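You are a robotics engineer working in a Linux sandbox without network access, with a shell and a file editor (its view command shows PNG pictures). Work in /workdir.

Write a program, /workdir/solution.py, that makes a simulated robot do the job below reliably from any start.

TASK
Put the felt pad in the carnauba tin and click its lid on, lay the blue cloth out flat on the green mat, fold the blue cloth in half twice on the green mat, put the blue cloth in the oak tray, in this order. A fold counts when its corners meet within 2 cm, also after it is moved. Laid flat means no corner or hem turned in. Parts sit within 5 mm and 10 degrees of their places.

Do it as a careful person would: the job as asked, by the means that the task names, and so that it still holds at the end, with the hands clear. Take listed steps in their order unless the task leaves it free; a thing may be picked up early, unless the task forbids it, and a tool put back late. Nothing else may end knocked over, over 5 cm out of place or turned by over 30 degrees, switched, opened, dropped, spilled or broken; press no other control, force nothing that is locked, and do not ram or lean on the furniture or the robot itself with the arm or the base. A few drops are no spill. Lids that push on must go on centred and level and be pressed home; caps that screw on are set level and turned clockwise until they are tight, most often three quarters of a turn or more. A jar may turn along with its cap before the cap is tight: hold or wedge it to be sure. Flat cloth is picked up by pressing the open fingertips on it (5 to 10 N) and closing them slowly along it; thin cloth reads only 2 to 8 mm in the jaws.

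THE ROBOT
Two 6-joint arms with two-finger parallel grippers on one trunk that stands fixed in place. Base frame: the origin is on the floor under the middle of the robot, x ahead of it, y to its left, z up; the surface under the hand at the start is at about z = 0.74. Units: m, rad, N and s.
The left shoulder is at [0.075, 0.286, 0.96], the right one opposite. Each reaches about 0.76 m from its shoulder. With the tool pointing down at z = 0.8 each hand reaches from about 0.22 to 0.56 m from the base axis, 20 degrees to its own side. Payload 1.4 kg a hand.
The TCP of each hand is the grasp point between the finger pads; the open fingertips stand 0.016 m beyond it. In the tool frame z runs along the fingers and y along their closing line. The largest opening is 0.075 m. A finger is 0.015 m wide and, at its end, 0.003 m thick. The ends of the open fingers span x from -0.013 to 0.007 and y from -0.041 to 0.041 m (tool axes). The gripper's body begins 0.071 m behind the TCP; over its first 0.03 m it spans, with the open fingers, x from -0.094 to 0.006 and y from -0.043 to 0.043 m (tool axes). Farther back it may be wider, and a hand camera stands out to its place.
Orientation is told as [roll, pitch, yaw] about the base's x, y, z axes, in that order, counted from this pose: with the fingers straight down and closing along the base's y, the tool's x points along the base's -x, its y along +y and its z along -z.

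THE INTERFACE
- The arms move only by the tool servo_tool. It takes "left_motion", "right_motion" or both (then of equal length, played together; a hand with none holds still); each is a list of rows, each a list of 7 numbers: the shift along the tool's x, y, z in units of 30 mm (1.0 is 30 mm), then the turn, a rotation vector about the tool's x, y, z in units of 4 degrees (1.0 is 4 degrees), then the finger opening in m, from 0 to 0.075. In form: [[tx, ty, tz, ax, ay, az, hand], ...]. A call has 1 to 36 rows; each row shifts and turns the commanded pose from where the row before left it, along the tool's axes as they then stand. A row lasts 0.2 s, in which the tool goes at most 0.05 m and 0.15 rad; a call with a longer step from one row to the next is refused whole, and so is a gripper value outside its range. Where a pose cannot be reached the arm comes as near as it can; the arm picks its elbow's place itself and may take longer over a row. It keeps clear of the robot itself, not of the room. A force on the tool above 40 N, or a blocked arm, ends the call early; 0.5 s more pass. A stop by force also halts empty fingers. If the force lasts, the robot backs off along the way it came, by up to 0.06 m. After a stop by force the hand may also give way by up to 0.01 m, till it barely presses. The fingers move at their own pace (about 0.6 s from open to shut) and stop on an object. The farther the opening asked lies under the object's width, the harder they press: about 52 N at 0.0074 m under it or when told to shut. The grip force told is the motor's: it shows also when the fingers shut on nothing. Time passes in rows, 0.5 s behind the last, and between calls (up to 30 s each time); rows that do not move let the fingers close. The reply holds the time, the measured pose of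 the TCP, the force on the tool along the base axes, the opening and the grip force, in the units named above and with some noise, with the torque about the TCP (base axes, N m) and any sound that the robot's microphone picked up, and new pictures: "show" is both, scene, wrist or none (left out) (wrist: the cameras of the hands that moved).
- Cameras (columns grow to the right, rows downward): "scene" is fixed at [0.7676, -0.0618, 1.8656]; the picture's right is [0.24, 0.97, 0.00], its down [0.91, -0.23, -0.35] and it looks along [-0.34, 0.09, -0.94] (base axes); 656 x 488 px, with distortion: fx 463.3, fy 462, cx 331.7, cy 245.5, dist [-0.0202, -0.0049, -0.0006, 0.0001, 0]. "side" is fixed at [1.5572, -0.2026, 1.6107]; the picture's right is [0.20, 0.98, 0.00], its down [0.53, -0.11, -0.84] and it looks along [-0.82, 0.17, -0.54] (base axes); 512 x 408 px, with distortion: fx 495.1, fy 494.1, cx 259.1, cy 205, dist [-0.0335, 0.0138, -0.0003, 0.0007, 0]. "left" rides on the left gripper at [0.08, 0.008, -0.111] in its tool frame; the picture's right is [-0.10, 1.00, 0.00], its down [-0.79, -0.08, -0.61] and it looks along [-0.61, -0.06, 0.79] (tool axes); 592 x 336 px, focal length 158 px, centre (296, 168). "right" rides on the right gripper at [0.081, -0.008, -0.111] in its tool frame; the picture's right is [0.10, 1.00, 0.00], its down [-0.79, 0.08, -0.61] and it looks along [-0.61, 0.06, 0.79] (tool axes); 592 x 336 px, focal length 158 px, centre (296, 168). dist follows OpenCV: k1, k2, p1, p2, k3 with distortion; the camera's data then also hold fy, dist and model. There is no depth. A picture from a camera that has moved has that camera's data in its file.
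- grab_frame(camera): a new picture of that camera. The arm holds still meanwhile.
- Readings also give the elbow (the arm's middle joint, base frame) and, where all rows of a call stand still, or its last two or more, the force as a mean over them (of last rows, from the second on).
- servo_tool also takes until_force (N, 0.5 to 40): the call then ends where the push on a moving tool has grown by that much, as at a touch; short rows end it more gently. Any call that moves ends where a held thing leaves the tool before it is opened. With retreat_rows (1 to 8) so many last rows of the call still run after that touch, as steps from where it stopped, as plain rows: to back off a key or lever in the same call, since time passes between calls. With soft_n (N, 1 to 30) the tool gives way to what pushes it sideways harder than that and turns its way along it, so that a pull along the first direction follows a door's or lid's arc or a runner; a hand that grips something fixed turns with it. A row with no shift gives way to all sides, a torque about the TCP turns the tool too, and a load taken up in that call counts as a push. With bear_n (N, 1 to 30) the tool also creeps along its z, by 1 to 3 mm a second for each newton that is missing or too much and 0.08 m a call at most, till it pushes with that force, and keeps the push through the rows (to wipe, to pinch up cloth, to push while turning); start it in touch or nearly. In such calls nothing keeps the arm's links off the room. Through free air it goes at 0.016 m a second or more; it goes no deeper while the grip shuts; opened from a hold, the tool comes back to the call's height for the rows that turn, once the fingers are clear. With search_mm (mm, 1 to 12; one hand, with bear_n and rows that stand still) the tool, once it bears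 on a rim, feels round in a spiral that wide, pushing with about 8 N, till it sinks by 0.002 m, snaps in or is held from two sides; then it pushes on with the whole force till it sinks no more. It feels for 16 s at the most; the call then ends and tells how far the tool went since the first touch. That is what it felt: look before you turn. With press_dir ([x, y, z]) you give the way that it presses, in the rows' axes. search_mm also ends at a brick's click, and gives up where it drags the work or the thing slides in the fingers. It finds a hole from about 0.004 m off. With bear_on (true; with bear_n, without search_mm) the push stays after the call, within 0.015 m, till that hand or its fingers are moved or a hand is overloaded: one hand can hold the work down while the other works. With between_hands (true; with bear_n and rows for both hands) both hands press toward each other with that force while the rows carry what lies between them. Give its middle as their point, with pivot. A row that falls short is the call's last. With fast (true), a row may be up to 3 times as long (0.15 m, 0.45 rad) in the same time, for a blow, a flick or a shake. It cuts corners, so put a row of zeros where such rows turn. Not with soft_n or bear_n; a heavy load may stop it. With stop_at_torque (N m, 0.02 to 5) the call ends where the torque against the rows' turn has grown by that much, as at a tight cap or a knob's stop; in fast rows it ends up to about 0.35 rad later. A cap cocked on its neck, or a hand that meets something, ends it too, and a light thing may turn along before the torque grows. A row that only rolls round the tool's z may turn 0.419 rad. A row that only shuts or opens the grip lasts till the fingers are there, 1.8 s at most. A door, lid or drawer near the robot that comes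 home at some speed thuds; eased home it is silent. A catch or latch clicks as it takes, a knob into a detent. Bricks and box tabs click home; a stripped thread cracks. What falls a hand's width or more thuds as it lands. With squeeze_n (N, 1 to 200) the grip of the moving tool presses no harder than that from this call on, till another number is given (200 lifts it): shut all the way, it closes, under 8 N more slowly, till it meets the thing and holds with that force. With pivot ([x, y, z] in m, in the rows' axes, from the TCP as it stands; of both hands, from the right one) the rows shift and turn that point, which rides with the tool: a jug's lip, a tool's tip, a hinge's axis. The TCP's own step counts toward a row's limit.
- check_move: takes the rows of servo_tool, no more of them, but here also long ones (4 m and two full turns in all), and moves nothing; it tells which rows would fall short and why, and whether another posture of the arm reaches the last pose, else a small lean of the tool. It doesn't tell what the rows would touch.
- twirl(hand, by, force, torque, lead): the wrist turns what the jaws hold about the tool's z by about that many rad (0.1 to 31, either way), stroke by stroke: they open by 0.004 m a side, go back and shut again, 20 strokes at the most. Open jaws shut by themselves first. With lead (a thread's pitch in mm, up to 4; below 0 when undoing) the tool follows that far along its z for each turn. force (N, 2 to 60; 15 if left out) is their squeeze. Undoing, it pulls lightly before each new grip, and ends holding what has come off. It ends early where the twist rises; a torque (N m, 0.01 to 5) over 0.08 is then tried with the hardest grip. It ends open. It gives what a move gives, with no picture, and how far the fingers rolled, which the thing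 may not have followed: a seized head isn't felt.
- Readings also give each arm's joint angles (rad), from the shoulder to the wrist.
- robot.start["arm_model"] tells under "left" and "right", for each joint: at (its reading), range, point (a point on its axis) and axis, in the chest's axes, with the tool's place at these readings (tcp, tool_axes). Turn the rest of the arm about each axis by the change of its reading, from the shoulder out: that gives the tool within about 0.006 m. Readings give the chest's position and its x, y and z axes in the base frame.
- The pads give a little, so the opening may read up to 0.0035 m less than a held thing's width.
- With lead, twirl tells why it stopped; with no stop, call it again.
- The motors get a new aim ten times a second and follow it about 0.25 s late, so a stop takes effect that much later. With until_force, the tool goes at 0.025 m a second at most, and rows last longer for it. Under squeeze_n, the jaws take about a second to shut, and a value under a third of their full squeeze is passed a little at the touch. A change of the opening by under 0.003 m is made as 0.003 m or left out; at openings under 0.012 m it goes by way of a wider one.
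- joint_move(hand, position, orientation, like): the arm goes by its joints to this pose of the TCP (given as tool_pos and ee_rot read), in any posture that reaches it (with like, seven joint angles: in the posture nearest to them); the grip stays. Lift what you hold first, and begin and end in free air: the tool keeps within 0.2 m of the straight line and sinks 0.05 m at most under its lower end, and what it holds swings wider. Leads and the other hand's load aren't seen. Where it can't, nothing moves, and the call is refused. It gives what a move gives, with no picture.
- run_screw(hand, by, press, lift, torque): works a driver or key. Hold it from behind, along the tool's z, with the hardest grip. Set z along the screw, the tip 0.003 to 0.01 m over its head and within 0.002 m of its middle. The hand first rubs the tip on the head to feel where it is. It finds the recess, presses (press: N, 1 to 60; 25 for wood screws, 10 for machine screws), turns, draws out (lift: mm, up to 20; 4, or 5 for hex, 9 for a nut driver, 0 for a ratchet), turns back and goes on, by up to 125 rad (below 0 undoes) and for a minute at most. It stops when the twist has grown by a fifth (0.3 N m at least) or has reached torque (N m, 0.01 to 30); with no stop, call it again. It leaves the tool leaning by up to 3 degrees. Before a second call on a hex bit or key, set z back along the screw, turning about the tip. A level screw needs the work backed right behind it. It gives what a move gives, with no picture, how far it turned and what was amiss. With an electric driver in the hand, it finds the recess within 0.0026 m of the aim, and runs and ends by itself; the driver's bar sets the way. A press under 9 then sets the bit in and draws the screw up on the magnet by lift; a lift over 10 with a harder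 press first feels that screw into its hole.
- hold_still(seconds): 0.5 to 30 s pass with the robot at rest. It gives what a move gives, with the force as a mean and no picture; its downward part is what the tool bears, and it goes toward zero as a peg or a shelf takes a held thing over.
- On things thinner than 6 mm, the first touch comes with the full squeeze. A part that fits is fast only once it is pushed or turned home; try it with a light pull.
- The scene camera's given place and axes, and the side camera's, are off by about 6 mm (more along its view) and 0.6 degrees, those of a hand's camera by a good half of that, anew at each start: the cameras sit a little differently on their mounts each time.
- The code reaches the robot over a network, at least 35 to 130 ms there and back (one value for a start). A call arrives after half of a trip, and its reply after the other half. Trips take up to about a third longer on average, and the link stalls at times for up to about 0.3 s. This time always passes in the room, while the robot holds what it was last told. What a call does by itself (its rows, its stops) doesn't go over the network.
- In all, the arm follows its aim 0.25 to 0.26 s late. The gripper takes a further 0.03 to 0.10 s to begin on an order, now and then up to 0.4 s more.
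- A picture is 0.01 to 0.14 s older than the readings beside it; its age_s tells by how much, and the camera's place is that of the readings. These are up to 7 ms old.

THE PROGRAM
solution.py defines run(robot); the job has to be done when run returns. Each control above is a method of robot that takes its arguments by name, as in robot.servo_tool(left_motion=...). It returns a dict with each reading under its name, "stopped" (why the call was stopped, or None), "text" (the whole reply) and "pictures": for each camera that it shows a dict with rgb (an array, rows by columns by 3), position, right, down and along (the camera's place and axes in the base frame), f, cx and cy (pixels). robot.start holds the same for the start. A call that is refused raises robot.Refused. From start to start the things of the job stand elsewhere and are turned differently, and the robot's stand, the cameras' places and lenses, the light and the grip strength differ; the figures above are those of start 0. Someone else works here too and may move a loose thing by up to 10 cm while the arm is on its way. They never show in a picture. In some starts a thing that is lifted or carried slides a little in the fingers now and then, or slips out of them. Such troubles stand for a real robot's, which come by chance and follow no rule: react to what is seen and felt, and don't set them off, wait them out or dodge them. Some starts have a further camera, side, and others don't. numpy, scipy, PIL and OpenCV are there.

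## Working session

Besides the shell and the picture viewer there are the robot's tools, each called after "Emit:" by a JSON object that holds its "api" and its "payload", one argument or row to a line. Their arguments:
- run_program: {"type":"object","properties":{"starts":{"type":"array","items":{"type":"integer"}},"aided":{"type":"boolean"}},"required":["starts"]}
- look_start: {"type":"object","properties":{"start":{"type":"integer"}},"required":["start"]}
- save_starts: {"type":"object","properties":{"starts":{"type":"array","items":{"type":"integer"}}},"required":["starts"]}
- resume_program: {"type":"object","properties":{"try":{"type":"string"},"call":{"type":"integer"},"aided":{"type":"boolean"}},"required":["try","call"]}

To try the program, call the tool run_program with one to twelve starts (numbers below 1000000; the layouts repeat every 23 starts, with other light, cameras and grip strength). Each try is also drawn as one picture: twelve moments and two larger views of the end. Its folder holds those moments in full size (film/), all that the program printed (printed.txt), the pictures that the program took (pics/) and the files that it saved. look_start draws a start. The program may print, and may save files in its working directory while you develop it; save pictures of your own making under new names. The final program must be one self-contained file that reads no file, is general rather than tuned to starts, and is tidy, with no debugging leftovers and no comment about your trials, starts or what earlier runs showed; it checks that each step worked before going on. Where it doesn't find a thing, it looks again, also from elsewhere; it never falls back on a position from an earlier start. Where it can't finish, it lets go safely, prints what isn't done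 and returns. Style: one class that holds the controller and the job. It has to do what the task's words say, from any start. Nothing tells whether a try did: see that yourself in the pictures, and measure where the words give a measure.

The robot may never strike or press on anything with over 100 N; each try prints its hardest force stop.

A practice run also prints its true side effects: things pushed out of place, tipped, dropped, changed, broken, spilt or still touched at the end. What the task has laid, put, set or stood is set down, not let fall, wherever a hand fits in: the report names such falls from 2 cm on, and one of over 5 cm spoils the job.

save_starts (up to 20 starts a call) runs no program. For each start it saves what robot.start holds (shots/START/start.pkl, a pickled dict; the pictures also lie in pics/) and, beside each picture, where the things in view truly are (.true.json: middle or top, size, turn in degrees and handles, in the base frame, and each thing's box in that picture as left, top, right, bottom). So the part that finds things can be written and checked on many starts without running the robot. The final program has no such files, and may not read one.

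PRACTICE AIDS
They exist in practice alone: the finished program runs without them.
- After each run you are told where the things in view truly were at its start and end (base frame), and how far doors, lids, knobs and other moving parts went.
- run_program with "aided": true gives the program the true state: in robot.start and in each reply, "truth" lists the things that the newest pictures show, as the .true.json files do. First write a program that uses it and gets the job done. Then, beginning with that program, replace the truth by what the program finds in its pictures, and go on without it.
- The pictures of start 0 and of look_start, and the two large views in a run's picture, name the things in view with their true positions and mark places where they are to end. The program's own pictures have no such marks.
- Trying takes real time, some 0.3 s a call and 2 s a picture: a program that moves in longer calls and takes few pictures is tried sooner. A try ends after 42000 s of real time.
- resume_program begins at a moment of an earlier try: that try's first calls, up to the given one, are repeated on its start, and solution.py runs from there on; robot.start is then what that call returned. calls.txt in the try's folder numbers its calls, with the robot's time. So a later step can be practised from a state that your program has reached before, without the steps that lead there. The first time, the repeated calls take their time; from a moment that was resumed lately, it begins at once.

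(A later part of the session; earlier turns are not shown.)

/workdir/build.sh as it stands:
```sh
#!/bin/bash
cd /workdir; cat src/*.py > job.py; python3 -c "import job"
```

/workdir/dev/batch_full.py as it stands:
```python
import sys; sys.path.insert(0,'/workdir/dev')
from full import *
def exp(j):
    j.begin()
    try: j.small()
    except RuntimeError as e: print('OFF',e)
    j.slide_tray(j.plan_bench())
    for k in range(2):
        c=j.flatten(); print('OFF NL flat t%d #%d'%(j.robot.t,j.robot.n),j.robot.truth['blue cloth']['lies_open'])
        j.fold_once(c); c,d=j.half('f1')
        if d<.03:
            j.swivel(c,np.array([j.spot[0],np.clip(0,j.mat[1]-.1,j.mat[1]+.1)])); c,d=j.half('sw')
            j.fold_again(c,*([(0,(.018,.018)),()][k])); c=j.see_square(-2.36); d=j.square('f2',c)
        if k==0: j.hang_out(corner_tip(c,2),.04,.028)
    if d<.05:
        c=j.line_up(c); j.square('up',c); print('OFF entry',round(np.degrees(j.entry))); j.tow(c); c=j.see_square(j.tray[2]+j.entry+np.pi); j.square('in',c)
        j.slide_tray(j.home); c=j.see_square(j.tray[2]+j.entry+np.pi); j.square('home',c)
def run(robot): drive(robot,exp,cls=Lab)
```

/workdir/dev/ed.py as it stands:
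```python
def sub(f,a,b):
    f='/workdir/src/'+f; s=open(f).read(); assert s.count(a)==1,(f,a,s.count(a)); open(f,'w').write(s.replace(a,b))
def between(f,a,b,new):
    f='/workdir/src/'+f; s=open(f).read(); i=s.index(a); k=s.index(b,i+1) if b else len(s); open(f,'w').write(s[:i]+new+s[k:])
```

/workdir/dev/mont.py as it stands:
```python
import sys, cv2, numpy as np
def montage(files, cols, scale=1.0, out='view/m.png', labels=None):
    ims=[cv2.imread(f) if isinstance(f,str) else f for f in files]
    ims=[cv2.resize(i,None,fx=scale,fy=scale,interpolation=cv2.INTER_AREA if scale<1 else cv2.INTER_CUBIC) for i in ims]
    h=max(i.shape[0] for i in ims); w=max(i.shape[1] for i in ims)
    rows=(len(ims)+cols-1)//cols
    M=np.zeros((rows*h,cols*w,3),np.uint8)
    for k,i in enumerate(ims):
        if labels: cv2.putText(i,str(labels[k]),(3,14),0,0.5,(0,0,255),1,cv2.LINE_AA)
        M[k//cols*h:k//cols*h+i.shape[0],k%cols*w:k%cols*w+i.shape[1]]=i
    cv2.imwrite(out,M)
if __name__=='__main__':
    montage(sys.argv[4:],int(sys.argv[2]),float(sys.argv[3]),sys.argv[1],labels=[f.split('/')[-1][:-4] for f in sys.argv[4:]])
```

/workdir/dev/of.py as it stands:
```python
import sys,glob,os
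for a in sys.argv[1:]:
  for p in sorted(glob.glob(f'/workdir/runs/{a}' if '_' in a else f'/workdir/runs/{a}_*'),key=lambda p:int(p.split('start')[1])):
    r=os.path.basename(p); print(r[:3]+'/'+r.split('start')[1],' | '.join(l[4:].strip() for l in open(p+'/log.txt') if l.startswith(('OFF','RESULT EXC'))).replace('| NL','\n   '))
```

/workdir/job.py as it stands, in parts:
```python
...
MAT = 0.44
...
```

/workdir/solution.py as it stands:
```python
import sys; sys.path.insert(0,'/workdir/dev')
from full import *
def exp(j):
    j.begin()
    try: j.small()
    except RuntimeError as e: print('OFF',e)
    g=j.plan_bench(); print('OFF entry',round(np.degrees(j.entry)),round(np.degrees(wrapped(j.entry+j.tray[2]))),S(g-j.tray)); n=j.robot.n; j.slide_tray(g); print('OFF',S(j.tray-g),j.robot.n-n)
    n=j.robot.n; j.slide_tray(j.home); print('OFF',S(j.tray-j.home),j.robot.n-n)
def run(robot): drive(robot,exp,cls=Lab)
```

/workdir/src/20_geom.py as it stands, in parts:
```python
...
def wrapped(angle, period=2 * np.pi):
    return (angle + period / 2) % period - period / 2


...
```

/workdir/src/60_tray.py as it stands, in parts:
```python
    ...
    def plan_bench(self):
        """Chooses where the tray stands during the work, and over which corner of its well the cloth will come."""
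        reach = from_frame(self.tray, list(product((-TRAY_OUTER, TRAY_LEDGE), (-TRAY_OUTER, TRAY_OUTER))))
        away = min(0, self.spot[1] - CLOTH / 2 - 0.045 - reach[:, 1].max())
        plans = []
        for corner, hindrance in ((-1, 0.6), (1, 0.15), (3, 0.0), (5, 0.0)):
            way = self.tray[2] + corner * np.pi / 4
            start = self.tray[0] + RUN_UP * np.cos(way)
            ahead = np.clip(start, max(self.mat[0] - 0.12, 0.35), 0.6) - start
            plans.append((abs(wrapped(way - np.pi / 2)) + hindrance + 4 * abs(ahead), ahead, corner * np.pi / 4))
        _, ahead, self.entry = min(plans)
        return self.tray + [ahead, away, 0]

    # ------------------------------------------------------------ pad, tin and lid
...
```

Emit:
{"api": "run_program", "payload": {
  "starts": [1,2,3,6,8,9,11,12,14,16,17,21],
  "aided": true
}}

```text
start 1: the program ran to its end; ended at 85 s after 70 calls; force stops 0; side effects: none; picture: runs/065_start1/film.png
truly, at the start (base frame, m): felt pad middle [0.47, -0.484, 0.757], turned -41.0 degrees; carnauba tin lid middle [0.431, -0.628, 0.765], turned -131.0 degrees; blue cloth middle [0.507, 0.168, 0.761], its own corners [[0.46, 0.208, 0.741], [0.419, 0.128, 0.759], [0.609, 0.141, 0.741], [0.541, 0.289, 0.741]], 24% lying open; green mat top [0.52, -0.13, 0.74], turned -90.0 degrees; oak tray top [0.499, -0.48, 0.748], turned -41.0 degrees; carnauba wax tin middle [0.359, -0.566, 0.769], turned -41.0 degrees; oak tray middle [0.472, -0.512, 0.756], turned -41.0 degrees
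truly, at the end (base frame, m): felt pad middle [0.36, -0.565, 0.777], turned -57.0 degrees; carnauba tin lid middle [0.36, -0.566, 0.787], turned -74.0 degrees; blue cloth middle [0.507, 0.168, 0.761], its own corners [[0.46, 0.208, 0.741], [0.419, 0.128, 0.759], [0.609, 0.141, 0.741], [0.541, 0.289, 0.741]], 24% lying open; green mat top [0.52, -0.13, 0.74], turned -90.0 degrees; oak tray top [0.499, -0.48, 0.748], turned -41.0 degrees; carnauba wax tin middle [0.36, -0.566, 0.769], turned -42.0 degrees; oak tray middle [0.472, -0.512, 0.756], turned -41.0 degrees
 real 87 cpu 4

start 2: the program ran to its end; ended at 113 s after 91 calls; force stops 0; side effects: none; picture: runs/065_start2/film.png
truly, at the start (base frame, m): felt pad middle [0.4, -0.487, 0.757], turned -152.0 degrees; carnauba tin lid middle [0.28, -0.398, 0.765], turned 118.0 degrees; blue cloth middle [0.446, 0.201, 0.76], its own corners [[0.408, 0.254, 0.741], [0.347, 0.184, 0.757], [0.532, 0.161, 0.741], [0.526, 0.308, 0.741]], 24% lying open; green mat top [0.42, -0.18, 0.74], turned -90.0 degrees; oak tray top [0.392, -0.515, 0.748], turned -152.0 degrees; carnauba wax tin middle [0.364, -0.354, 0.769], turned -152.0 degrees; oak tray middle [0.373, -0.478, 0.756], turned -152.0 degrees
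truly, at the end (base frame, m): felt pad middle [0.368, -0.362, 0.777], turned -134.0 degrees; carnauba tin lid middle [0.366, -0.362, 0.787], turned 134.0 degrees; blue cloth middle [0.446, 0.201, 0.76], its own corners [[0.408, 0.254, 0.741], [0.347, 0.184, 0.757], [0.532, 0.161, 0.741], [0.526, 0.308, 0.741]], 24% lying open; green mat top [0.42, -0.18, 0.74], turned -90.0 degrees; oak tray top [0.397, -0.522, 0.748], turned -151.0 degrees; oak tray middle [0.377, -0.486, 0.756], turned -151.0 degrees; carnauba wax tin middle [0.366, -0.362, 0.769], turned -153.0 degrees
 real 107 cpu 5

start 3: the program ran to its end; ended at 113 s after 90 calls; force stops 0; side effects: none; picture: runs/065_start3/film.png
truly, at the start (base frame, m): felt pad middle [0.401, -0.523, 0.757], turned -14.0 degrees; carnauba tin lid middle [0.433, -0.668, 0.765], turned -104.0 degrees; blue cloth middle [0.461, 0.138, 0.758], its own corners [[0.41, 0.177, 0.741], [0.369, 0.083, 0.746], [0.565, 0.102, 0.741], [0.507, 0.263, 0.741]], 27% lying open; green mat top [0.42, -0.18, 0.74], turned -90.0 degrees; oak tray top [0.426, -0.506, 0.748], turned -14.0 degrees; carnauba wax tin middle [0.34, -0.646, 0.769], turned -14.0 degrees; oak tray middle [0.416, -0.547, 0.756], turned -14.0 degrees
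truly, at the end (base frame, m): felt pad middle [0.35, -0.648, 0.777], turned -30.0 degrees; carnauba tin lid middle [0.348, -0.648, 0.787], turned -82.0 degrees; blue cloth middle [0.461, 0.138, 0.758], its own corners [[0.41, 0.177, 0.741], [0.369, 0.083, 0.746], [0.565, 0.102, 0.741], [0.507, 0.263, 0.741]], 27% lying open; green mat top [0.42, -0.18, 0.74], turned -90.0 degrees; oak tray top [0.434, -0.508, 0.748], turned -14.0 degrees; carnauba wax tin middle [0.348, -0.648, 0.769], turned -12.0 degrees; oak tray middle [0.423, -0.549, 0.756], turned -14.0 degrees
 real 111 cpu 5

start 6: the program ran to its end; ended at 119 s after 92 calls; force stops 0; side effects: none; picture: runs/065_start6/film.png
truly, at the start (base frame, m): felt pad middle [0.442, -0.314, 0.757], turned 86.0 degrees; carnauba tin lid middle [0.579, -0.257, 0.765], turned -4.0 degrees; blue cloth middle [0.55, 0.362, 0.76], its own corners [[0.511, 0.409, 0.741], [0.453, 0.322, 0.748], [0.643, 0.351, 0.741], [0.58, 0.49, 0.741]], 23% lying open; green mat top [0.47, 0.02, 0.74], turned -90.0 degrees; oak tray top [0.421, -0.293, 0.748], turned 86.0 degrees; oak tray middle [0.463, -0.295, 0.756], turned 86.0 degrees; carnauba wax tin middle [0.574, -0.352, 0.769], turned 86.0 degrees
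truly, at the end (base frame, m): felt pad middle [0.562, -0.36, 0.777], turned 82.0 degrees; carnauba tin lid middle [0.565, -0.361, 0.787], turned -18.0 degrees; blue cloth middle [0.55, 0.362, 0.76], its own corners [[0.511, 0.409, 0.741], [0.453, 0.322, 0.748], [0.643, 0.351, 0.741], [0.58, 0.49, 0.741]], 23% lying open; green mat top [0.47, 0.02, 0.74], turned -90.0 degrees; oak tray top [0.412, -0.3, 0.748], turned 86.0 degrees; oak tray middle [0.454, -0.303, 0.756], turned 86.0 degrees
 real 116 cpu 5

start 8: the program ran to its end; ended at 118 s after 91 calls; force stops 0; side effects: none; picture: runs/065_start8/film.png
truly, at the start (base frame, m): felt pad middle [0.447, -0.412, 0.757], turned -5.0 degrees; carnauba tin lid middle [0.499, -0.552, 0.765], turned -95.0 degrees; blue cloth middle [0.511, 0.252, 0.758], its own corners [[0.465, 0.295, 0.741], [0.431, 0.206, 0.763], [0.603, 0.267, 0.741], [0.583, 0.37, 0.741]], 25% lying open; green mat top [0.47, -0.03, 0.74], turned -90.0 degrees; oak tray top [0.469, -0.392, 0.748], turned -5.0 degrees; carnauba wax tin middle [0.405, -0.543, 0.769], turned -5.0 degrees; oak tray middle [0.465, -0.434, 0.756], turned -5.0 degrees
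truly, at the end (base frame, m): felt pad middle [0.419, -0.544, 0.777], turned -26.0 degrees; carnauba tin lid middle [0.416, -0.545, 0.787], turned -73.0 degrees; blue cloth middle [0.511, 0.252, 0.758], its own corners [[0.465, 0.295, 0.741], [0.431, 0.206, 0.763], [0.603, 0.267, 0.741], [0.583, 0.37, 0.741]], 25% lying open; green mat top [0.47, -0.03, 0.74], turned -90.0 degrees; oak tray top [0.48, -0.394, 0.748], turned -6.0 degrees; carnauba wax tin middle [0.416, -0.545, 0.769], turned -5.0 degrees; oak tray middle [0.476, -0.436, 0.756], turned -6.0 degrees
 real 117 cpu 6

start 9: the program ran to its end; ended at 121 s after 93 calls; force stops 0; side effects: none; picture: runs/065_start9/film.png
truly, at the start (base frame, m): felt pad middle [0.369, -0.44, 0.757], turned 124.0 degrees; carnauba tin lid middle [0.442, -0.311, 0.765], turned 34.0 degrees; blue cloth middle [0.417, 0.241, 0.757], its own corners [[0.367, 0.282, 0.741], [0.336, 0.194, 0.741], [0.512, 0.245, 0.741], [0.515, 0.334, 0.741]], 27% lying open; green mat top [0.42, -0.13, 0.74], turned -90.0 degrees; oak tray top [0.339, -0.436, 0.748], turned 124.0 degrees; oak tray middle [0.374, -0.412, 0.756], turned 124.0 degrees; carnauba wax tin middle [0.496, -0.389, 0.769], turned 124.0 degrees
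truly, at the end (base frame, m): felt pad middle [0.499, -0.396, 0.777], turned 139.0 degrees; carnauba tin lid middle [0.5, -0.396, 0.787], turned 24.0 degrees; blue cloth middle [0.417, 0.241, 0.757], its own corners [[0.367, 0.282, 0.741], [0.336, 0.194, 0.741], [0.512, 0.245, 0.741], [0.515, 0.334, 0.741]], 27% lying open; green mat top [0.42, -0.13, 0.74], turned -90.0 degrees; oak tray top [0.342, -0.443, 0.748], turned 124.0 degrees; oak tray middle [0.377, -0.419, 0.756], turned 124.0 degrees; carnauba wax tin middle [0.5, -0.396, 0.769], turned 125.0 degrees
 real 114 cpu 5

start 11: the program ran to its end; ended at 121 s after 93 calls; force stops 0; side effects: none; picture: runs/065_start11/film.png
truly, at the start (base frame, m): felt pad middle [0.442, -0.253, 0.757], turned 67.0 degrees; carnauba tin lid middle [0.59, -0.246, 0.765], turned -23.0 degrees; blue cloth middle [0.518, 0.39, 0.757], its own corners [[0.458, 0.41, 0.741], [0.441, 0.318, 0.75], [0.608, 0.396, 0.741], [0.552, 0.52, 0.745]], 24% lying open; green mat top [0.47, 0.02, 0.74], turned -90.0 degrees; oak tray top [0.429, -0.226, 0.748], turned 67.0 degrees; oak tray middle [0.468, -0.242, 0.756], turned 67.0 degrees; carnauba wax tin middle [0.553, -0.333, 0.769], turned 67.0 degrees
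truly, at the end (base frame, m): felt pad middle [0.558, -0.338, 0.777], turned 53.0 degrees; carnauba tin lid middle [0.559, -0.339, 0.787], turned -33.0 degrees; blue cloth middle [0.518, 0.39, 0.757], its own corners [[0.458, 0.41, 0.741], [0.441, 0.318, 0.75], [0.608, 0.396, 0.741], [0.552, 0.52, 0.745]], 24% lying open; green mat top [0.47, 0.02, 0.74], turned -90.0 degrees; oak tray top [0.435, -0.23, 0.748], turned 66.0 degrees
 real 121 cpu 5

start 12: the program ran to its end; ended at 131 s after 92 calls; force stops 0; side effects: none; picture: runs/065_start12/film.png
truly, at the start (base frame, m): felt pad middle [0.382, -0.345, 0.757], turned 147.0 degrees; carnauba tin lid middle [0.4, -0.197, 0.765], turned 57.0 degrees; blue cloth middle [0.4, 0.231, 0.76], its own corners [[0.376, 0.287, 0.741], [0.306, 0.224, 0.741], [0.427, 0.244, 0.786], [0.46, 0.341, 0.741]], 21% lying open; green mat top [0.42, -0.08, 0.74], turned -90.0 degrees; oak tray top [0.353, -0.352, 0.748], turned 147.0 degrees; oak tray middle [0.376, -0.317, 0.756], turned 147.0 degrees; carnauba wax tin middle [0.48, -0.248, 0.769], turned 147.0 degrees
truly, at the end (base frame, m): felt pad middle [0.485, -0.249, 0.777], turned 163.0 degrees; carnauba tin lid middle [0.483, -0.248, 0.787], turned 48.0 degrees; blue cloth middle [0.4, 0.231, 0.76], its own corners [[0.376, 0.287, 0.741], [0.306, 0.224, 0.741], [0.427, 0.244, 0.786], [0.46, 0.341, 0.741]], 21% lying open; green mat top [0.42, -0.08, 0.74], turned -90.0 degrees; oak tray top [0.356, -0.352, 0.748], turned 147.0 degrees; oak tray middle [0.379, -0.317, 0.756], turned 147.0 degrees
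 real 119 cpu 5

start 14: the program ran to its end; ended at 120 s after 93 calls; force stops 0; side effects: none; picture: runs/065_start14/film.png
truly, at the start (base frame, m): felt pad middle [0.479, -0.42, 0.757], turned 168.0 degrees; carnauba tin lid middle [0.444, -0.275, 0.765], turned 78.0 degrees; blue cloth middle [0.562, 0.357, 0.758], its own corners [[0.541, 0.427, 0.741], [0.474, 0.355, 0.743], [0.642, 0.36, 0.741], [0.65, 0.439, 0.741]], 23% lying open; green mat top [0.52, 0.02, 0.74], turned -90.0 degrees; oak tray top [0.455, -0.437, 0.748], turned 168.0 degrees; oak tray middle [0.464, -0.396, 0.756], turned 168.0 degrees; carnauba wax tin middle [0.537, -0.296, 0.769], turned 168.0 degrees
truly, at the end (base frame, m): felt pad middle [0.551, -0.303, 0.777], turned -176.0 degrees; carnauba tin lid middle [0.548, -0.303, 0.787], turned 45.0 degrees; blue cloth middle [0.562, 0.357, 0.758], its own corners [[0.541, 0.427, 0.741], [0.474, 0.355, 0.743], [0.642, 0.36, 0.741], [0.65, 0.439, 0.741]], 23% lying open; green mat top [0.52, 0.02, 0.74], turned -90.0 degrees; oak tray top [0.462, -0.442, 0.748], turned 166.0 degrees; oak tray middle [0.472, -0.402, 0.756], turned 166.0 degrees
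 real 118 cpu 5

start 16: the program ran to its end; ended at 214 s after 147 calls; force stops 0; side effects: none; picture: runs/065_start16/film.png
truly, at the start (base frame, m): felt pad middle [0.563, -0.334, 0.757], turned -63.0 degrees; carnauba tin lid middle [0.472, -0.453, 0.765], turned -153.0 degrees; blue cloth middle [0.628, 0.244, 0.757], its own corners [[0.571, 0.268, 0.741], [0.553, 0.182, 0.758], [0.742, 0.267, 0.741], [0.665, 0.367, 0.741]], 27% lying open; green mat top [0.57, -0.13, 0.74], turned -90.0 degrees; oak tray top [0.591, -0.342, 0.748], turned -63.0 degrees; carnauba wax tin middle [0.43, -0.368, 0.769], turned -63.0 degrees; oak tray middle [0.554, -0.361, 0.756], turned -63.0 degrees
truly, at the end (base frame, m): felt pad middle [0.366, -0.424, 0.776], turned -75.0 degrees; carnauba tin lid middle [0.364, -0.423, 0.785], turned -161.0 degrees; blue cloth middle [0.628, 0.244, 0.757], its own corners [[0.571, 0.268, 0.741], [0.553, 0.182, 0.758], [0.742, 0.267, 0.741], [0.665, 0.367, 0.741]], 27% lying open; green mat top [0.57, -0.13, 0.74], turned -90.0 degrees; oak tray top [0.526, -0.404, 0.748], turned -66.0 degrees; carnauba wax tin middle [0.364, -0.423, 0.768], turned -68.0 degrees; oak tray middle [0.487, -0.421, 0.756], turned -66.0 degrees
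EXC RuntimeError('the tray would not slide') real 192 cpu 11

start 17: the program ran to its end; ended at 122 s after 94 calls; force stops 0; side effects: none; picture: runs/065_start17/film.png
truly, at the start (base frame, m): felt pad middle [0.519, -0.381, 0.757], turned 158.0 degrees; carnauba tin lid middle [0.508, -0.233, 0.765], turned 68.0 degrees; blue cloth middle [0.437, 0.286, 0.759], its own corners [[0.415, 0.345, 0.741], [0.347, 0.279, 0.747], [0.501, 0.28, 0.741], [0.501, 0.408, 0.741]], 22% lying open; green mat top [0.47, -0.08, 0.74], turned -90.0 degrees; oak tray top [0.492, -0.394, 0.748], turned 158.0 degrees; oak tray middle [0.508, -0.355, 0.756], turned 158.0 degrees
truly, at the end (base frame, m): felt pad middle [0.613, -0.277, 0.777], turned 171.0 degrees; carnauba tin lid middle [0.611, -0.275, 0.787], turned 32.0 degrees; blue cloth middle [0.437, 0.286, 0.759], its own corners [[0.415, 0.345, 0.741], [0.347, 0.279, 0.747], [0.501, 0.28, 0.741], [0.501, 0.408, 0.741]], 22% lying open; green mat top [0.47, -0.08, 0.74], turned -90.0 degrees; oak tray top [0.501, -0.398, 0.748], turned 156.0 degrees
 real 118 cpu 6

start 21: the program ran to its end; ended at 118 s after 91 calls; force stops 0; side effects: none; picture: runs/065_start21/film.png
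truly, at the start (base frame, m): felt pad middle [0.504, -0.333, 0.757], turned -21.0 degrees; carnauba tin lid middle [0.517, -0.482, 0.765], turned -111.0 degrees; blue cloth middle [0.523, 0.199, 0.757], its own corners [[0.497, 0.255, 0.741], [0.431, 0.195, 0.761], [0.625, 0.15, 0.743], [0.619, 0.284, 0.741]], 26% lying open; green mat top [0.52, -0.08, 0.74], turned -90.0 degrees; oak tray top [0.531, -0.32, 0.748], turned -21.0 degrees; carnauba wax tin middle [0.428, -0.448, 0.769], turned -21.0 degrees; oak tray middle [0.516, -0.359, 0.756], turned -21.0 degrees
truly, at the end (base frame, m): felt pad middle [0.434, -0.459, 0.777], turned -39.0 degrees; carnauba tin lid middle [0.432, -0.46, 0.787], turned -53.0 degrees; blue cloth middle [0.523, 0.199, 0.757], its own corners [[0.497, 0.255, 0.741], [0.431, 0.195, 0.761], [0.625, 0.15, 0.743], [0.619, 0.284, 0.741]], 26% lying open; green mat top [0.52, -0.08, 0.74], turned -90.0 degrees; oak tray top [0.532, -0.329, 0.748], turned -20.0 degrees; carnauba wax tin middle [0.432, -0.46, 0.769], turned -21.0 degrees; oak tray middle [0.517, -0.369, 0.756], turned -20.0 degrees
 real 115 cpu 6
```

```bash
cd /workdir && python3 dev/of.py 065; grep -A90 "OFF entry" runs/065_start16/log.txt | grep -v "park\|w2[38]\.[0-9] g0" | cut -c1-140; grep -h "release_pad" runs/065_*/log.txt | cut -c1-100
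```

```text
065/1 pad t53 [0,1,8] | seat 0.3 | click 21 True | lid [ 1. -1.] | t84 [0,0,18] | entry 225 94 [0,0,0] | [0,0,0] 0 | [0,0,0] 0
065/2 pad t51 [2,-1,8] | seat -0.4 | click 21 True | lid [ 2. -1.] | t81 [0,0,18] | entry -45 73 [0,-70,0] | [-2,12,17] 11 | [4,-8,17] 11
065/3 pad t52 [3,0,8] | seat 0.3 | click 21 True | lid [ 0. -1.] | t82 [0,0,18] | entry 225 121 [90,0,0] | [-4,-2,0] 10 | [8,-2,0] 11
065/6 pad t53 [-2,1,8] | seat -0.5 | click 21 True | lid [1. 0.] | t88 [0,0,18] | entry 45 41 [-42,-44,0] | [6,4,17] 11 | [-10,-8,-17] 11
065/8 pad t53 [3,-1,8] | seat 0.7 | click 21 True | lid [ 1. -1.] | t84 [0,0,18] | entry 225 129 [81,0,0] | [-5,0,17] 11 | [12,-2,0] 11
065/9 pad t54 [-1,0,8] | seat 0.0 | click 21 True | lid [ 2. -1.] | t86 [0,0,18] | entry 45 79 [0,-77,0] | [0,9,17] 11 | [2,-6,0] 11
065/11 pad t54 [-2,1,8] | seat 0.3 | click 17 True | lid [ 3. -1.] | t85 [0,0,18] | entry 135 112 [34,-129,0] | [-4,9,17] 11 | [6,-4,-17] 11
065/12 pad t57 [1,-2,8] | seat 0.2 | click 25 True | lid [ 1. -0.] | t91 [0,0,18] | entry 45 102 [74,-134,0] | [4,6,52] 11 | [4,0,0] 10
065/14 pad t53 [3,0,8] | seat -0.9 | click 25 True | lid [1. 2.] | t86 [0,0,18] | entry 45 122 [116,0,0] | [4,4,52] 11 | [8,-4,-17] 11
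065/16 pad t55 [2,0,8] | seat 0.1 | click 21 True | lid [3. 1.] | t85 [0,0,18] | entry 225 72 [-94,-119,0] | [6,1,17] 23 | LT EXC RuntimeError('the tray would not slide')
065/17 pad t55 [2,-2,8] | seat -0.2 | click 17 True | lid [ 1. -0.] | t89 [0,0,18] | entry 45 113 [0,-92,0] | [-2,10,17] 11 | [10,-2,-35] 11
065/21 pad t52 [3,1,8] | seat 0.7 | click 21 True | lid [ 1. -1.] | t84 [0,0,18] | entry 225 114 [0,-83,0] | [0,3,0] 11 | [0,-8,17] 11
OFF entry 225 72 [-94,-119,0]
#72 t88+2.8 slide_tray r[ 0.613 -0.223  0.792] F[0 1 1] w27.5 g0 
#73 t89+1.0 settle r[ 0.612 -0.223  0.787] F[1 0 0] w27.5 g0 
#74 t90+0.9 slide_tray r[ 0.614 -0.223  0.767] F[-2  0  1] w27.5 g0 
#75 t91+1.0 slide_tray r[ 0.615 -0.222  0.767] F[4 0 0] w7.4 g58 
#76 t95+3.6 slide_tray r[ 0.543 -0.32   0.767] F[2 3 1] w7.4 g58 
#77 t95+0.7 slide_tray r[ 0.545 -0.318  0.767] F[-2  0 -2] w7.4 g58 
#87 t111+1.0 slide_tray r[ 0.607 -0.352  0.768] F[-1  0  1] w7.4 g58 
#88 t113+1.7 slide_tray r[ 0.6   -0.364  0.768] F[4 2 2] w7.7 g58 
#89 t114+0.9 settle r[ 0.583 -0.378  0.768] F[5 1 2] w7.7 g59 
#90 t114+0.8 slide_tray r[ 0.584 -0.376  0.768] F[ 0 -1  2] w7.7 g58 
OFF [6,1,17] 23
#95 t125+5.0 slide_tray r[ 0.521 -0.34   0.792] F[1 0 1] w27.8 g0 
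#96 t126+1.0 settle r[ 0.52  -0.341  0.787] F[0 0 0] w27.8 g0 
#97 t127+0.9 slide_tray r[ 0.522 -0.341  0.766] F[ 0 -1  1] w27.8 g0 
#98 t128+1.0 slide_tray r[ 0.521 -0.34   0.765] F[0 0 0] w7.7 g58 
#99 t132+3.5 slide_tray r[ 0.555 -0.281  0.764] F[-9 -8  4] w7.7 g58 
#100 t133+1.1 slide_tray r[ 0.552 -0.285  0.764] F[-4 -1  0] w7.7 g58 
#110 t149+1.0 slide_tray r[ 0.548 -0.288  0.766] F[0 0 1] w7.7 g58 
#111 t152+2.5 slide_tray r[ 0.551 -0.282  0.765] F[-10  -9   7] w7.7 g58 
#112 t153+1.2 slide_tray r[ 0.548 -0.286  0.766] F[-1 -1  1] w7.7 g58 
#121 t168+1.0 slide_tray r[ 0.55  -0.287  0.768] F[0 0 0] w7.4 g58 
#122 t170+2.5 slide_tray r[ 0.552 -0.281  0.767] F[-10  -9   8] w7.7 g58 
#123 t171+1.0 slide_tray r[ 0.55  -0.286  0.768] F[4 0 1] w7.7 g59 
#128 t183+5.3 slide_tray r[ 0.55  -0.288  0.79 ] F[ 3 -1  0] w27.8 g0 
#129 t184+1.1 slide_tray r[ 0.549 -0.287  0.766] F[2 1 0] w27.8 g0 
#130 t185+1.0 slide_tray r[ 0.548 -0.287  0.765] F[-1  1  2] w7.7 g58 
#131 t188+2.5 slide_tray r[ 0.551 -0.282  0.764] F[-6 -8  7] w7.7 g58 
#132 t189+1.4 slide_tray r[ 0.548 -0.287  0.765] F[-2 -1  2] w7.7 g58 
#141 t204+0.9 slide_tray r[ 0.549 -0.286  0.766] F[-2  0 -1] w7.7 g58 
#142 t207+2.6 slide_tray r[ 0.552 -0.282  0.765] F[-10  -8   7] w7.7 g58 
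#143 t208+0.9 slide_tray r[ 0.549 -0.285  0.766] F[ 5 -1  1] w7.7 g58 
Traceback (most recent call last):
  File "/workdir/dev/harness.py", line 49, in drive
    try: msg=fn(j)
             ~~^^^
  File "solution.py", line 8, in exp
    n=j.robot.n; j.slide_tray(j.home); print('OFF',S(j.tray-j.home),j.robot.n-n)
                 ~~~~~~~~~~~~^^^^^^^^
  File "/workdir/job.py", line 893, in slide_tray
    raise RuntimeError("the tray would not slide")
RuntimeError: the tray would not slide
RESULT EXC RuntimeError('the tray would not slide')
#41 t50+1.0 release_pad r[ 0.363 -0.571  0.795] F[0 0 0] w47.7 g0 
#43 t51+0.9 release_pad r[ 0.553 -0.334  0.798] F[1 0 1] w48.1 g0 
#42 t54+1.1 release_pad r[ 0.468 -0.27   0.793] F[-1  0  0] w47.9 g0 
#41 t50+1.0 release_pad r[ 0.528 -0.302  0.794] F[0 0 0] w48.5 g0 
#42 t52+1.0 release_pad r[ 0.434 -0.379  0.795] F[ 0 -1  0] w48.6 g0 
#42 t52+0.8 release_pad r[ 0.597 -0.255  0.792] F[0 1 1] w47.9 g0 
#40 t49+1.1 release_pad r[ 0.355 -0.357  0.795] F[ 0 -1 -1] w48.0 g0 
#40 t49+1.0 release_pad r[ 0.412 -0.429  0.795] F[0 0 0] w48.2 g0 
#40 t49+1.0 release_pad r[ 0.333 -0.636  0.793] F[0 0 0] w47.8 g0 
#40 t50+1.2 release_pad r[ 0.554 -0.346  0.792] F[1 0 0] w47.8 g0 
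#40 t50+1.0 release_pad r[ 0.4   -0.539  0.795] F[ 0  0 -1] w47.9 g0 
#41 t51+0.8 release_pad r[ 0.48  -0.393  0.794] F[0 0 0] w48.4 g0 
```

```bash
cd /workdir && ls runs/065_start16/film runs/065_start16/v | tail -42 | tr '\n' ' '; python3 dev/mont.py view/m.png 2 1 runs/065_start16/v/021* runs/065_start16/v/094*  runs/065_start16/v/104* runs/065_start16/v/147*
```

```text
03_48s.png 04_64s.png 05_85s.png 06_101s.png 07_120s.png 08_139s.png 09_168s.png 10_188s.png 11_214s.png  runs/065_start16/v: 001_left_calibrate.png 002_right_calibrate.png 004_scene_calibrate.png 006_left_calibrate.png 007_right_calibrate.png 009_left_calibrate.png 010_right_calibrate.png 012_left_calibrate.png 013_right_calibrate.png 015_left_calibrate.png 016_right_calibrate.png 018_left_calibrate.png 019_right_calibrate.png 021_scene_views_of.png 022_scene_views_of.png 024_right_see_tin.png 026_scene_views_of.png 028_right_fetch.png 036_right_bring.png 045_right_see_tin.png 047_scene_views_of.png 049_right_fetch.png 057_right_bring.png 071_right_put_lid_on.png 081_scene_views_of.png 094_scene_views_of.png 104_scene_views_of.png 116_scene_views_of.png 127_scene_views_of.png 136_scene_views_of.png 147_scene_views_of.png 
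```

View /workdir/view/m.png

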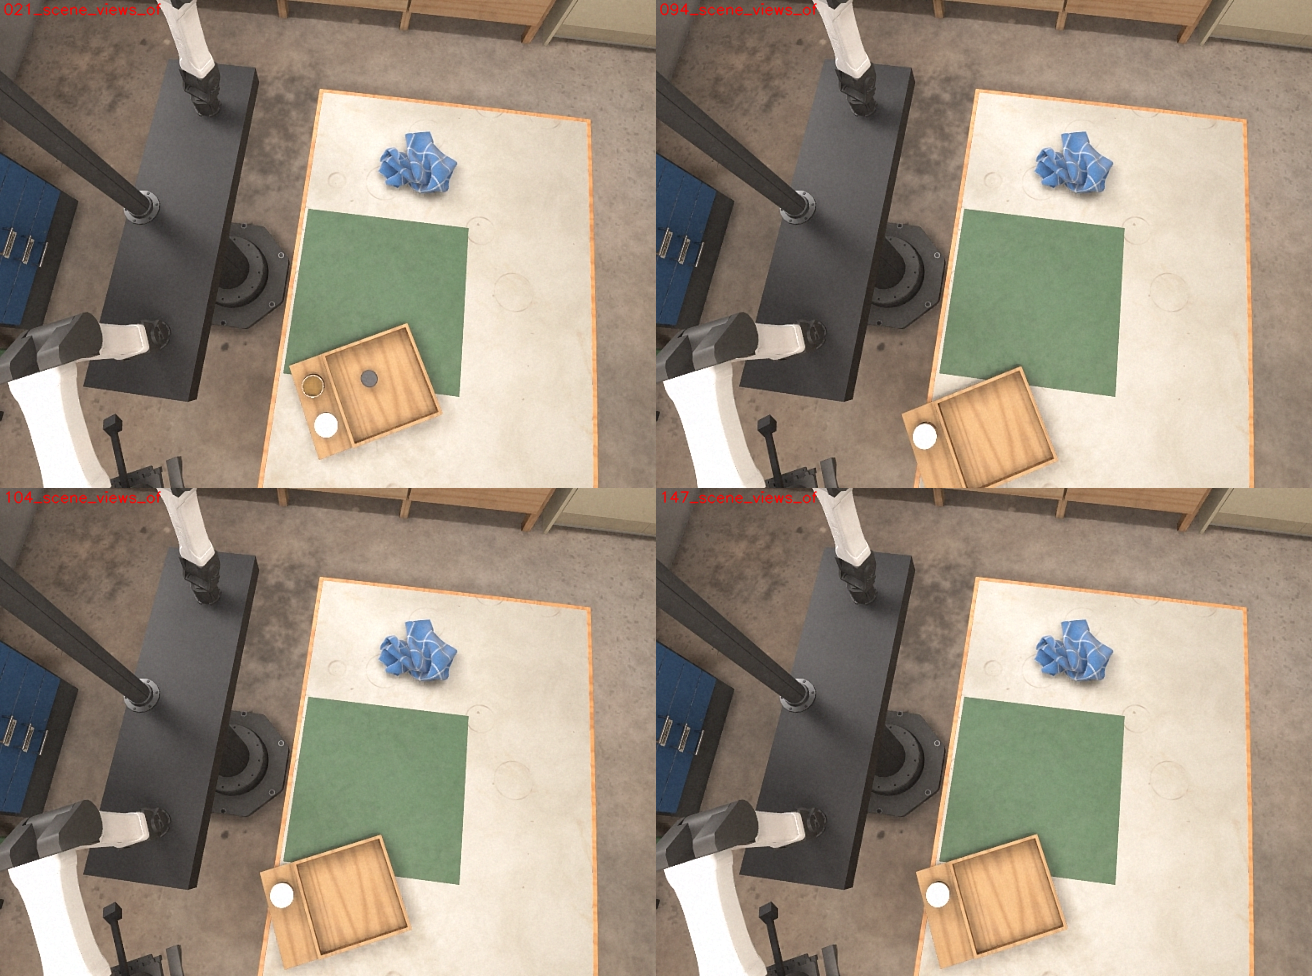

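```bash
cd /workdir/dev && python3 - <<'E'
from ed import *
f='60_tray.py'
sub(f,'''            ahead = np.clip(start, max(self.mat[0] - 0.12, 0.35), 0.6) - start
            plans.append((abs(wrapped(way - np.pi / 2)) + hindrance + 4 * abs(ahead), ahead, corner * np.pi / 4))
        _, ahead, self.entry = min(plans)
        return self.tray + [ahead, away, 0]''','''            ahead = np.clip(start, max(self.mat[0] - 0.12, 0.35), 0.6) - start
            plans.append((abs(wrapped(way - np.pi / 2)) + hindrance + 4 * abs(ahead), ahead, corner * np.pi / 4))
        _, ahead, self.entry = min(plans)
        to_bench_edge = min(0, self.mat[0] - MAT / 2 - 0.015 - reach[:, 0].min())
        return self.tray + [max(ahead, to_bench_edge), away, 0]''')
E
cd .. && ./build.sh && cp dev/batch_full.py solution.py
```

```text
(no output)
```

Emit:
{"api": "run_program", "payload": {
  "starts": [0,1,2,4,6,7,11,12,16,21],
  "aided": true
}}

```text
start 0: the program ran to its end; ended at 624 s after 314 calls; force stops 0; side effects: none; picture: runs/066_start0/film.png
truly, at the start (base frame, m): felt pad middle [0.379, -0.412, 0.757], turned 95.0 degrees; carnauba tin lid middle [0.506, -0.334, 0.765], turned 5.0 degrees; blue cloth middle [0.497, 0.381, 0.759], its own corners [[0.464, 0.439, 0.741], [0.408, 0.352, 0.753], [0.602, 0.358, 0.741], [0.563, 0.501, 0.741]], 25% lying open; green mat top [0.47, 0.02, 0.74], turned -90.0 degrees; oak tray top [0.355, -0.394, 0.748], turned 95.0 degrees; oak tray middle [0.397, -0.39, 0.756], turned 95.0 degrees; carnauba wax tin middle [0.515, -0.429, 0.769], turned 95.0 degrees
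truly, at the end (base frame, m): felt pad middle [0.516, -0.431, 0.777], turned 100.0 degrees; carnauba tin lid middle [0.517, -0.429, 0.787], turned -6.0 degrees; blue cloth middle [0.348, -0.389, 0.753], its own corners [[0.428, -0.309, 0.762], [0.404, -0.299, 0.755], [0.409, -0.319, 0.759], [0.39, -0.285, 0.764]], 28% lying open; green mat top [0.47, 0.02, 0.74], turned -90.0 degrees; oak tray top [0.355, -0.394, 0.748], turned 95.0 degrees; oak tray middle [0.397, -0.39, 0.756], turned 95.0 degrees; carnauba wax tin middle [0.517, -0.429, 0.769], turned 95.0 degrees
 real 1642 cpu 11

start 1: the program ran to its end; ended at 830 s after 447 calls; force stops 0; side effects: none; picture: runs/066_start1/film.png
truly, at the start (base frame, m): felt pad middle [0.47, -0.484, 0.757], turned -41.0 degrees; carnauba tin lid middle [0.431, -0.628, 0.765], turned -131.0 degrees; blue cloth middle [0.507, 0.168, 0.761], its own corners [[0.46, 0.208, 0.741], [0.419, 0.128, 0.759], [0.609, 0.141, 0.741], [0.541, 0.289, 0.741]], 24% lying open; green mat top [0.52, -0.13, 0.74], turned -90.0 degrees; oak tray top [0.499, -0.48, 0.748], turned -41.0 degrees; carnauba wax tin middle [0.359, -0.566, 0.769], turned -41.0 degrees; oak tray middle [0.472, -0.512, 0.756], turned -41.0 degrees
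truly, at the end (base frame, m): felt pad middle [0.359, -0.584, 0.777], turned 151.0 degrees; carnauba tin lid middle [0.374, -0.603, 0.783], turned -104.0 degrees; blue cloth middle [0.5, -0.489, 0.757], its own corners [[0.507, -0.387, 0.768], [0.502, -0.388, 0.773], [0.516, -0.394, 0.766], [0.494, -0.411, 0.78]], 23% lying open; green mat top [0.52, -0.13, 0.74], turned -90.0 degrees; oak tray top [0.51, -0.521, 0.748], turned -50.0 degrees; carnauba wax tin middle [0.358, -0.582, 0.769], turned -39.0 degrees; oak tray middle [0.478, -0.548, 0.756], turned -50.0 degrees
 real 2090 cpu 10

start 2: the program ran to its end; ended at 765 s after 366 calls; force stops 0; side effects: none; picture: runs/066_start2/film.png
truly, at the start (base frame, m): felt pad middle [0.4, -0.487, 0.757], turned -152.0 degrees; carnauba tin lid middle [0.28, -0.398, 0.765], turned 118.0 degrees; blue cloth middle [0.446, 0.201, 0.76], its own corners [[0.408, 0.254, 0.741], [0.347, 0.184, 0.757], [0.532, 0.161, 0.741], [0.526, 0.308, 0.741]], 24% lying open; green mat top [0.42, -0.18, 0.74], turned -90.0 degrees; oak tray top [0.392, -0.515, 0.748], turned -152.0 degrees; carnauba wax tin middle [0.364, -0.354, 0.769], turned -152.0 degrees; oak tray middle [0.373, -0.478, 0.756], turned -152.0 degrees
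truly, at the end (base frame, m): felt pad middle [0.361, -0.41, 0.777], turned -133.0 degrees; carnauba tin lid middle [0.36, -0.41, 0.787], turned 134.0 degrees; blue cloth middle [0.443, -0.071, 0.749], its own corners [[0.562, -0.021, 0.742], [0.488, 0.005, 0.741], [0.5, 0.015, 0.751], [0.501, 0.02, 0.743]], 28% lying open; green mat top [0.42, -0.18, 0.74], turned -90.0 degrees; oak tray top [0.391, -0.57, 0.748], turned -151.0 degrees; oak tray middle [0.371, -0.534, 0.756], turned -151.0 degrees; carnauba wax tin middle [0.36, -0.41, 0.769], turned -152.0 degrees
 real 2128 cpu 11

start 4: the program ran to its end; ended at 853 s after 426 calls; force stops 0; side effects: none; picture: runs/066_start4/film.png
truly, at the start (base frame, m): felt pad middle [0.512, -0.299, 0.757], turned 146.0 degrees; carnauba tin lid middle [0.533, -0.151, 0.765], turned 56.0 degrees; blue cloth middle [0.575, 0.292, 0.76], its own corners [[0.563, 0.361, 0.741], [0.483, 0.311, 0.752], [0.651, 0.264, 0.742], [0.685, 0.324, 0.741]], 22% lying open; green mat top [0.52, -0.03, 0.74], turned -90.0 degrees; oak tray top [0.484, -0.306, 0.748], turned 146.0 degrees; oak tray middle [0.507, -0.271, 0.756], turned 146.0 degrees
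truly, at the end (base frame, m): felt pad middle [0.739, -0.23, 0.749], turned 118.0 degrees; carnauba tin lid middle [0.634, -0.32, 0.783], turned 49.0 degrees; blue cloth middle [0.522, 0.043, 0.744], its own corners [[0.619, 0.2, 0.741], [0.644, -0.083, 0.752], [0.38, -0.131, 0.744], [0.371, 0.195, 0.741]], 79% lying open; green mat top [0.52, -0.03, 0.74], turned -90.0 degrees; oak tray top [0.483, -0.438, 0.748], turned 147.0 degrees; oak tray middle [0.505, -0.402, 0.756], turned 147.0 degrees
EXC RuntimeError('the cloth would not lie flat') real 2113 cpu 14

start 6: the program ran to its end; ended at 828 s after 430 calls; force stops 0; side effects: none; picture: runs/066_start6/film.png
truly, at the start (base frame, m): felt pad middle [0.442, -0.314, 0.757], turned 86.0 degrees; carnauba tin lid middle [0.579, -0.257, 0.765], turned -4.0 degrees; blue cloth middle [0.55, 0.362, 0.76], its own corners [[0.511, 0.409, 0.741], [0.453, 0.322, 0.748], [0.643, 0.351, 0.741], [0.58, 0.49, 0.741]], 23% lying open; green mat top [0.47, 0.02, 0.74], turned -90.0 degrees; oak tray top [0.421, -0.293, 0.748], turned 86.0 degrees; oak tray middle [0.463, -0.295, 0.756], turned 86.0 degrees; carnauba wax tin middle [0.574, -0.352, 0.769], turned 86.0 degrees
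truly, at the end (base frame, m): felt pad middle [0.538, -0.389, 0.777], turned 84.0 degrees; carnauba tin lid middle [0.538, -0.39, 0.787], turned -13.0 degrees; blue cloth middle [0.463, 0.091, 0.743], its own corners [[0.318, -0.08, 0.748], [0.296, 0.246, 0.741], [0.615, 0.25, 0.741], [0.609, -0.036, 0.741]], 91% lying open; green mat top [0.47, 0.02, 0.74], turned -90.0 degrees; oak tray top [0.384, -0.334, 0.748], turned 88.0 degrees; oak tray middle [0.426, -0.336, 0.756], turned 88.0 degrees; carnauba wax tin middle [0.538, -0.39, 0.769], turned 88.0 degrees
EXC RuntimeError('the cloth would not lie flat') real 1971 cpu 11

start 7: the program ran to its end; ended at 680 s after 370 calls; force stops 0; side effects: none; picture: runs/066_start7/film.png
truly, at the start (base frame, m): felt pad middle [0.443, -0.473, 0.757], turned 91.0 degrees; carnauba tin lid middle [0.576, -0.406, 0.765], turned 1.0 degrees; blue cloth middle [0.496, 0.241, 0.758], its own corners [[0.444, 0.27, 0.741], [0.416, 0.173, 0.75], [0.589, 0.243, 0.743], [0.544, 0.37, 0.741]], 26% lying open; green mat top [0.47, -0.08, 0.74], turned -90.0 degrees; oak tray top [0.421, -0.454, 0.748], turned 91.0 degrees; oak tray middle [0.463, -0.453, 0.756], turned 91.0 degrees; carnauba wax tin middle [0.578, -0.501, 0.769], turned 91.0 degrees
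truly, at the end (base frame, m): felt pad middle [0.549, -0.507, 0.777], turned 92.0 degrees; carnauba tin lid middle [0.55, -0.505, 0.787], turned -9.0 degrees; blue cloth middle [0.521, -0.022, 0.748], its own corners [[0.49, -0.146, 0.741], [0.367, 0.022, 0.749], [0.621, 0.185, 0.746], [0.49, -0.096, 0.741]], 55% lying open; green mat top [0.47, -0.08, 0.74], turned -90.0 degrees; oak tray top [0.392, -0.457, 0.748], turned 91.0 degrees
EXC RuntimeError('the cloth would not lie flat') real 1787 cpu 12

start 11: the program ran to its end; ended at 696 s after 345 calls; force stops 0; side effects: none; picture: runs/066_start11/film.png
truly, at the start (base frame, m): felt pad middle [0.442, -0.253, 0.757], turned 67.0 degrees; carnauba tin lid middle [0.59, -0.246, 0.765], turned -23.0 degrees; blue cloth middle [0.518, 0.39, 0.757], its own corners [[0.458, 0.41, 0.741], [0.441, 0.318, 0.75], [0.608, 0.396, 0.741], [0.552, 0.52, 0.745]], 24% lying open; green mat top [0.47, 0.02, 0.74], turned -90.0 degrees; oak tray top [0.429, -0.226, 0.748], turned 67.0 degrees; oak tray middle [0.468, -0.242, 0.756], turned 67.0 degrees; carnauba wax tin middle [0.553, -0.333, 0.769], turned 67.0 degrees
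truly, at the end (base frame, m): felt pad middle [0.558, -0.342, 0.777], turned 54.0 degrees; carnauba tin lid middle [0.558, -0.343, 0.787], turned -33.0 degrees; blue cloth middle [0.335, -0.032, 0.747], its own corners [[0.254, 0.115, 0.741], [0.273, 0.091, 0.741], [0.491, -0.112, 0.741], [0.486, -0.098, 0.752]], 36% lying open; green mat top [0.47, 0.02, 0.74], turned -90.0 degrees; oak tray top [0.434, -0.234, 0.748], turned 66.0 degrees
 real 1620 cpu 12

start 12: the program ran to its end; ended at 1106 s after 521 calls; force stops 0; side effects: none; picture: runs/066_start12/film.png
truly, at the start (base frame, m): felt pad middle [0.382, -0.345, 0.757], turned 147.0 degrees; carnauba tin lid middle [0.4, -0.197, 0.765], turned 57.0 degrees; blue cloth middle [0.4, 0.231, 0.76], its own corners [[0.376, 0.287, 0.741], [0.306, 0.224, 0.741], [0.427, 0.244, 0.786], [0.46, 0.341, 0.741]], 21% lying open; green mat top [0.42, -0.08, 0.74], turned -90.0 degrees; oak tray top [0.353, -0.352, 0.748], turned 147.0 degrees; oak tray middle [0.376, -0.317, 0.756], turned 147.0 degrees; carnauba wax tin middle [0.48, -0.248, 0.769], turned 147.0 degrees
truly, at the end (base frame, m): felt pad middle [0.481, -0.247, 0.777], turned 153.0 degrees; carnauba tin lid middle [0.479, -0.247, 0.787], turned 47.0 degrees; blue cloth middle [0.34, -0.345, 0.754], its own corners [[0.31, -0.249, 0.763], [0.308, -0.246, 0.766], [0.318, -0.235, 0.752], [0.3, -0.246, 0.757]], 26% lying open; green mat top [0.42, -0.08, 0.74], turned -90.0 degrees; oak tray top [0.35, -0.349, 0.748], turned 146.0 degrees; oak tray middle [0.373, -0.314, 0.756], turned 146.0 degrees
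 real 2788 cpu 15

start 16: the program ran to its end; ended at 251 s after 148 calls; force stops 0; side effects: polishing cloth on the floor; picture: runs/066_start16/film.png
truly, at the start (base frame, m): felt pad middle [0.563, -0.334, 0.757], turned -63.0 degrees; carnauba tin lid middle [0.472, -0.453, 0.765], turned -153.0 degrees; blue cloth middle [0.628, 0.244, 0.757], its own corners [[0.571, 0.268, 0.741], [0.553, 0.182, 0.758], [0.742, 0.267, 0.741], [0.665, 0.367, 0.741]], 27% lying open; green mat top [0.57, -0.13, 0.74], turned -90.0 degrees; oak tray top [0.591, -0.342, 0.748], turned -63.0 degrees; carnauba wax tin middle [0.43, -0.368, 0.769], turned -63.0 degrees; oak tray middle [0.554, -0.361, 0.756], turned -63.0 degrees
truly, at the end (base frame, m): felt pad middle [0.413, -0.486, 0.777], turned -69.0 degrees; carnauba tin lid middle [0.413, -0.486, 0.787], turned -156.0 degrees; blue cloth middle [0.296, -0.001, 0.022], its own corners [[0.141, 0.094, 0.078], [0.299, -0.032, 0.001], [0.281, -0.152, 0.002], [0.26, -0.002, 0.001]], 30% lying open; green mat top [0.57, -0.13, 0.74], turned -90.0 degrees; oak tray top [0.572, -0.454, 0.748], turned -61.0 degrees; carnauba wax tin middle [0.413, -0.486, 0.769], turned -63.0 degrees; oak tray middle [0.535, -0.475, 0.756], turned -61.0 degrees
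EXC AttributeError("'NoneType' object has no attribute 'astype'") real 593 cpu 9

start 21: the program ran to its end; ended at 996 s after 494 calls; force stops 0; side effects: none; picture: runs/066_start21/film.png
truly, at the start (base frame, m): felt pad middle [0.504, -0.333, 0.757], turned -21.0 degrees; carnauba tin lid middle [0.517, -0.482, 0.765], turned -111.0 degrees; blue cloth middle [0.523, 0.199, 0.757], its own corners [[0.497, 0.255, 0.741], [0.431, 0.195, 0.761], [0.625, 0.15, 0.743], [0.619, 0.284, 0.741]], 26% lying open; green mat top [0.52, -0.08, 0.74], turned -90.0 degrees; oak tray top [0.531, -0.32, 0.748], turned -21.0 degrees; carnauba wax tin middle [0.428, -0.448, 0.769], turned -21.0 degrees; oak tray middle [0.516, -0.359, 0.756], turned -21.0 degrees
truly, at the end (base frame, m): felt pad middle [0.434, -0.524, 0.777], turned -39.0 degrees; carnauba tin lid middle [0.432, -0.525, 0.787], turned -55.0 degrees; blue cloth middle [0.421, -0.03, 0.745], its own corners [[0.506, -0.172, 0.743], [0.574, 0.06, 0.761], [0.346, 0.17, 0.75], [0.371, -0.104, 0.741]], 66% lying open; green mat top [0.52, -0.08, 0.74], turned -90.0 degrees; oak tray top [0.536, -0.398, 0.748], turned -22.0 degrees; carnauba wax tin middle [0.432, -0.525, 0.769], turned -22.0 degrees; oak tray middle [0.52, -0.437, 0.756], turned -22.0 degrees
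EXC RuntimeError('the cloth would not lie flat') real 2678 cpu 15
```

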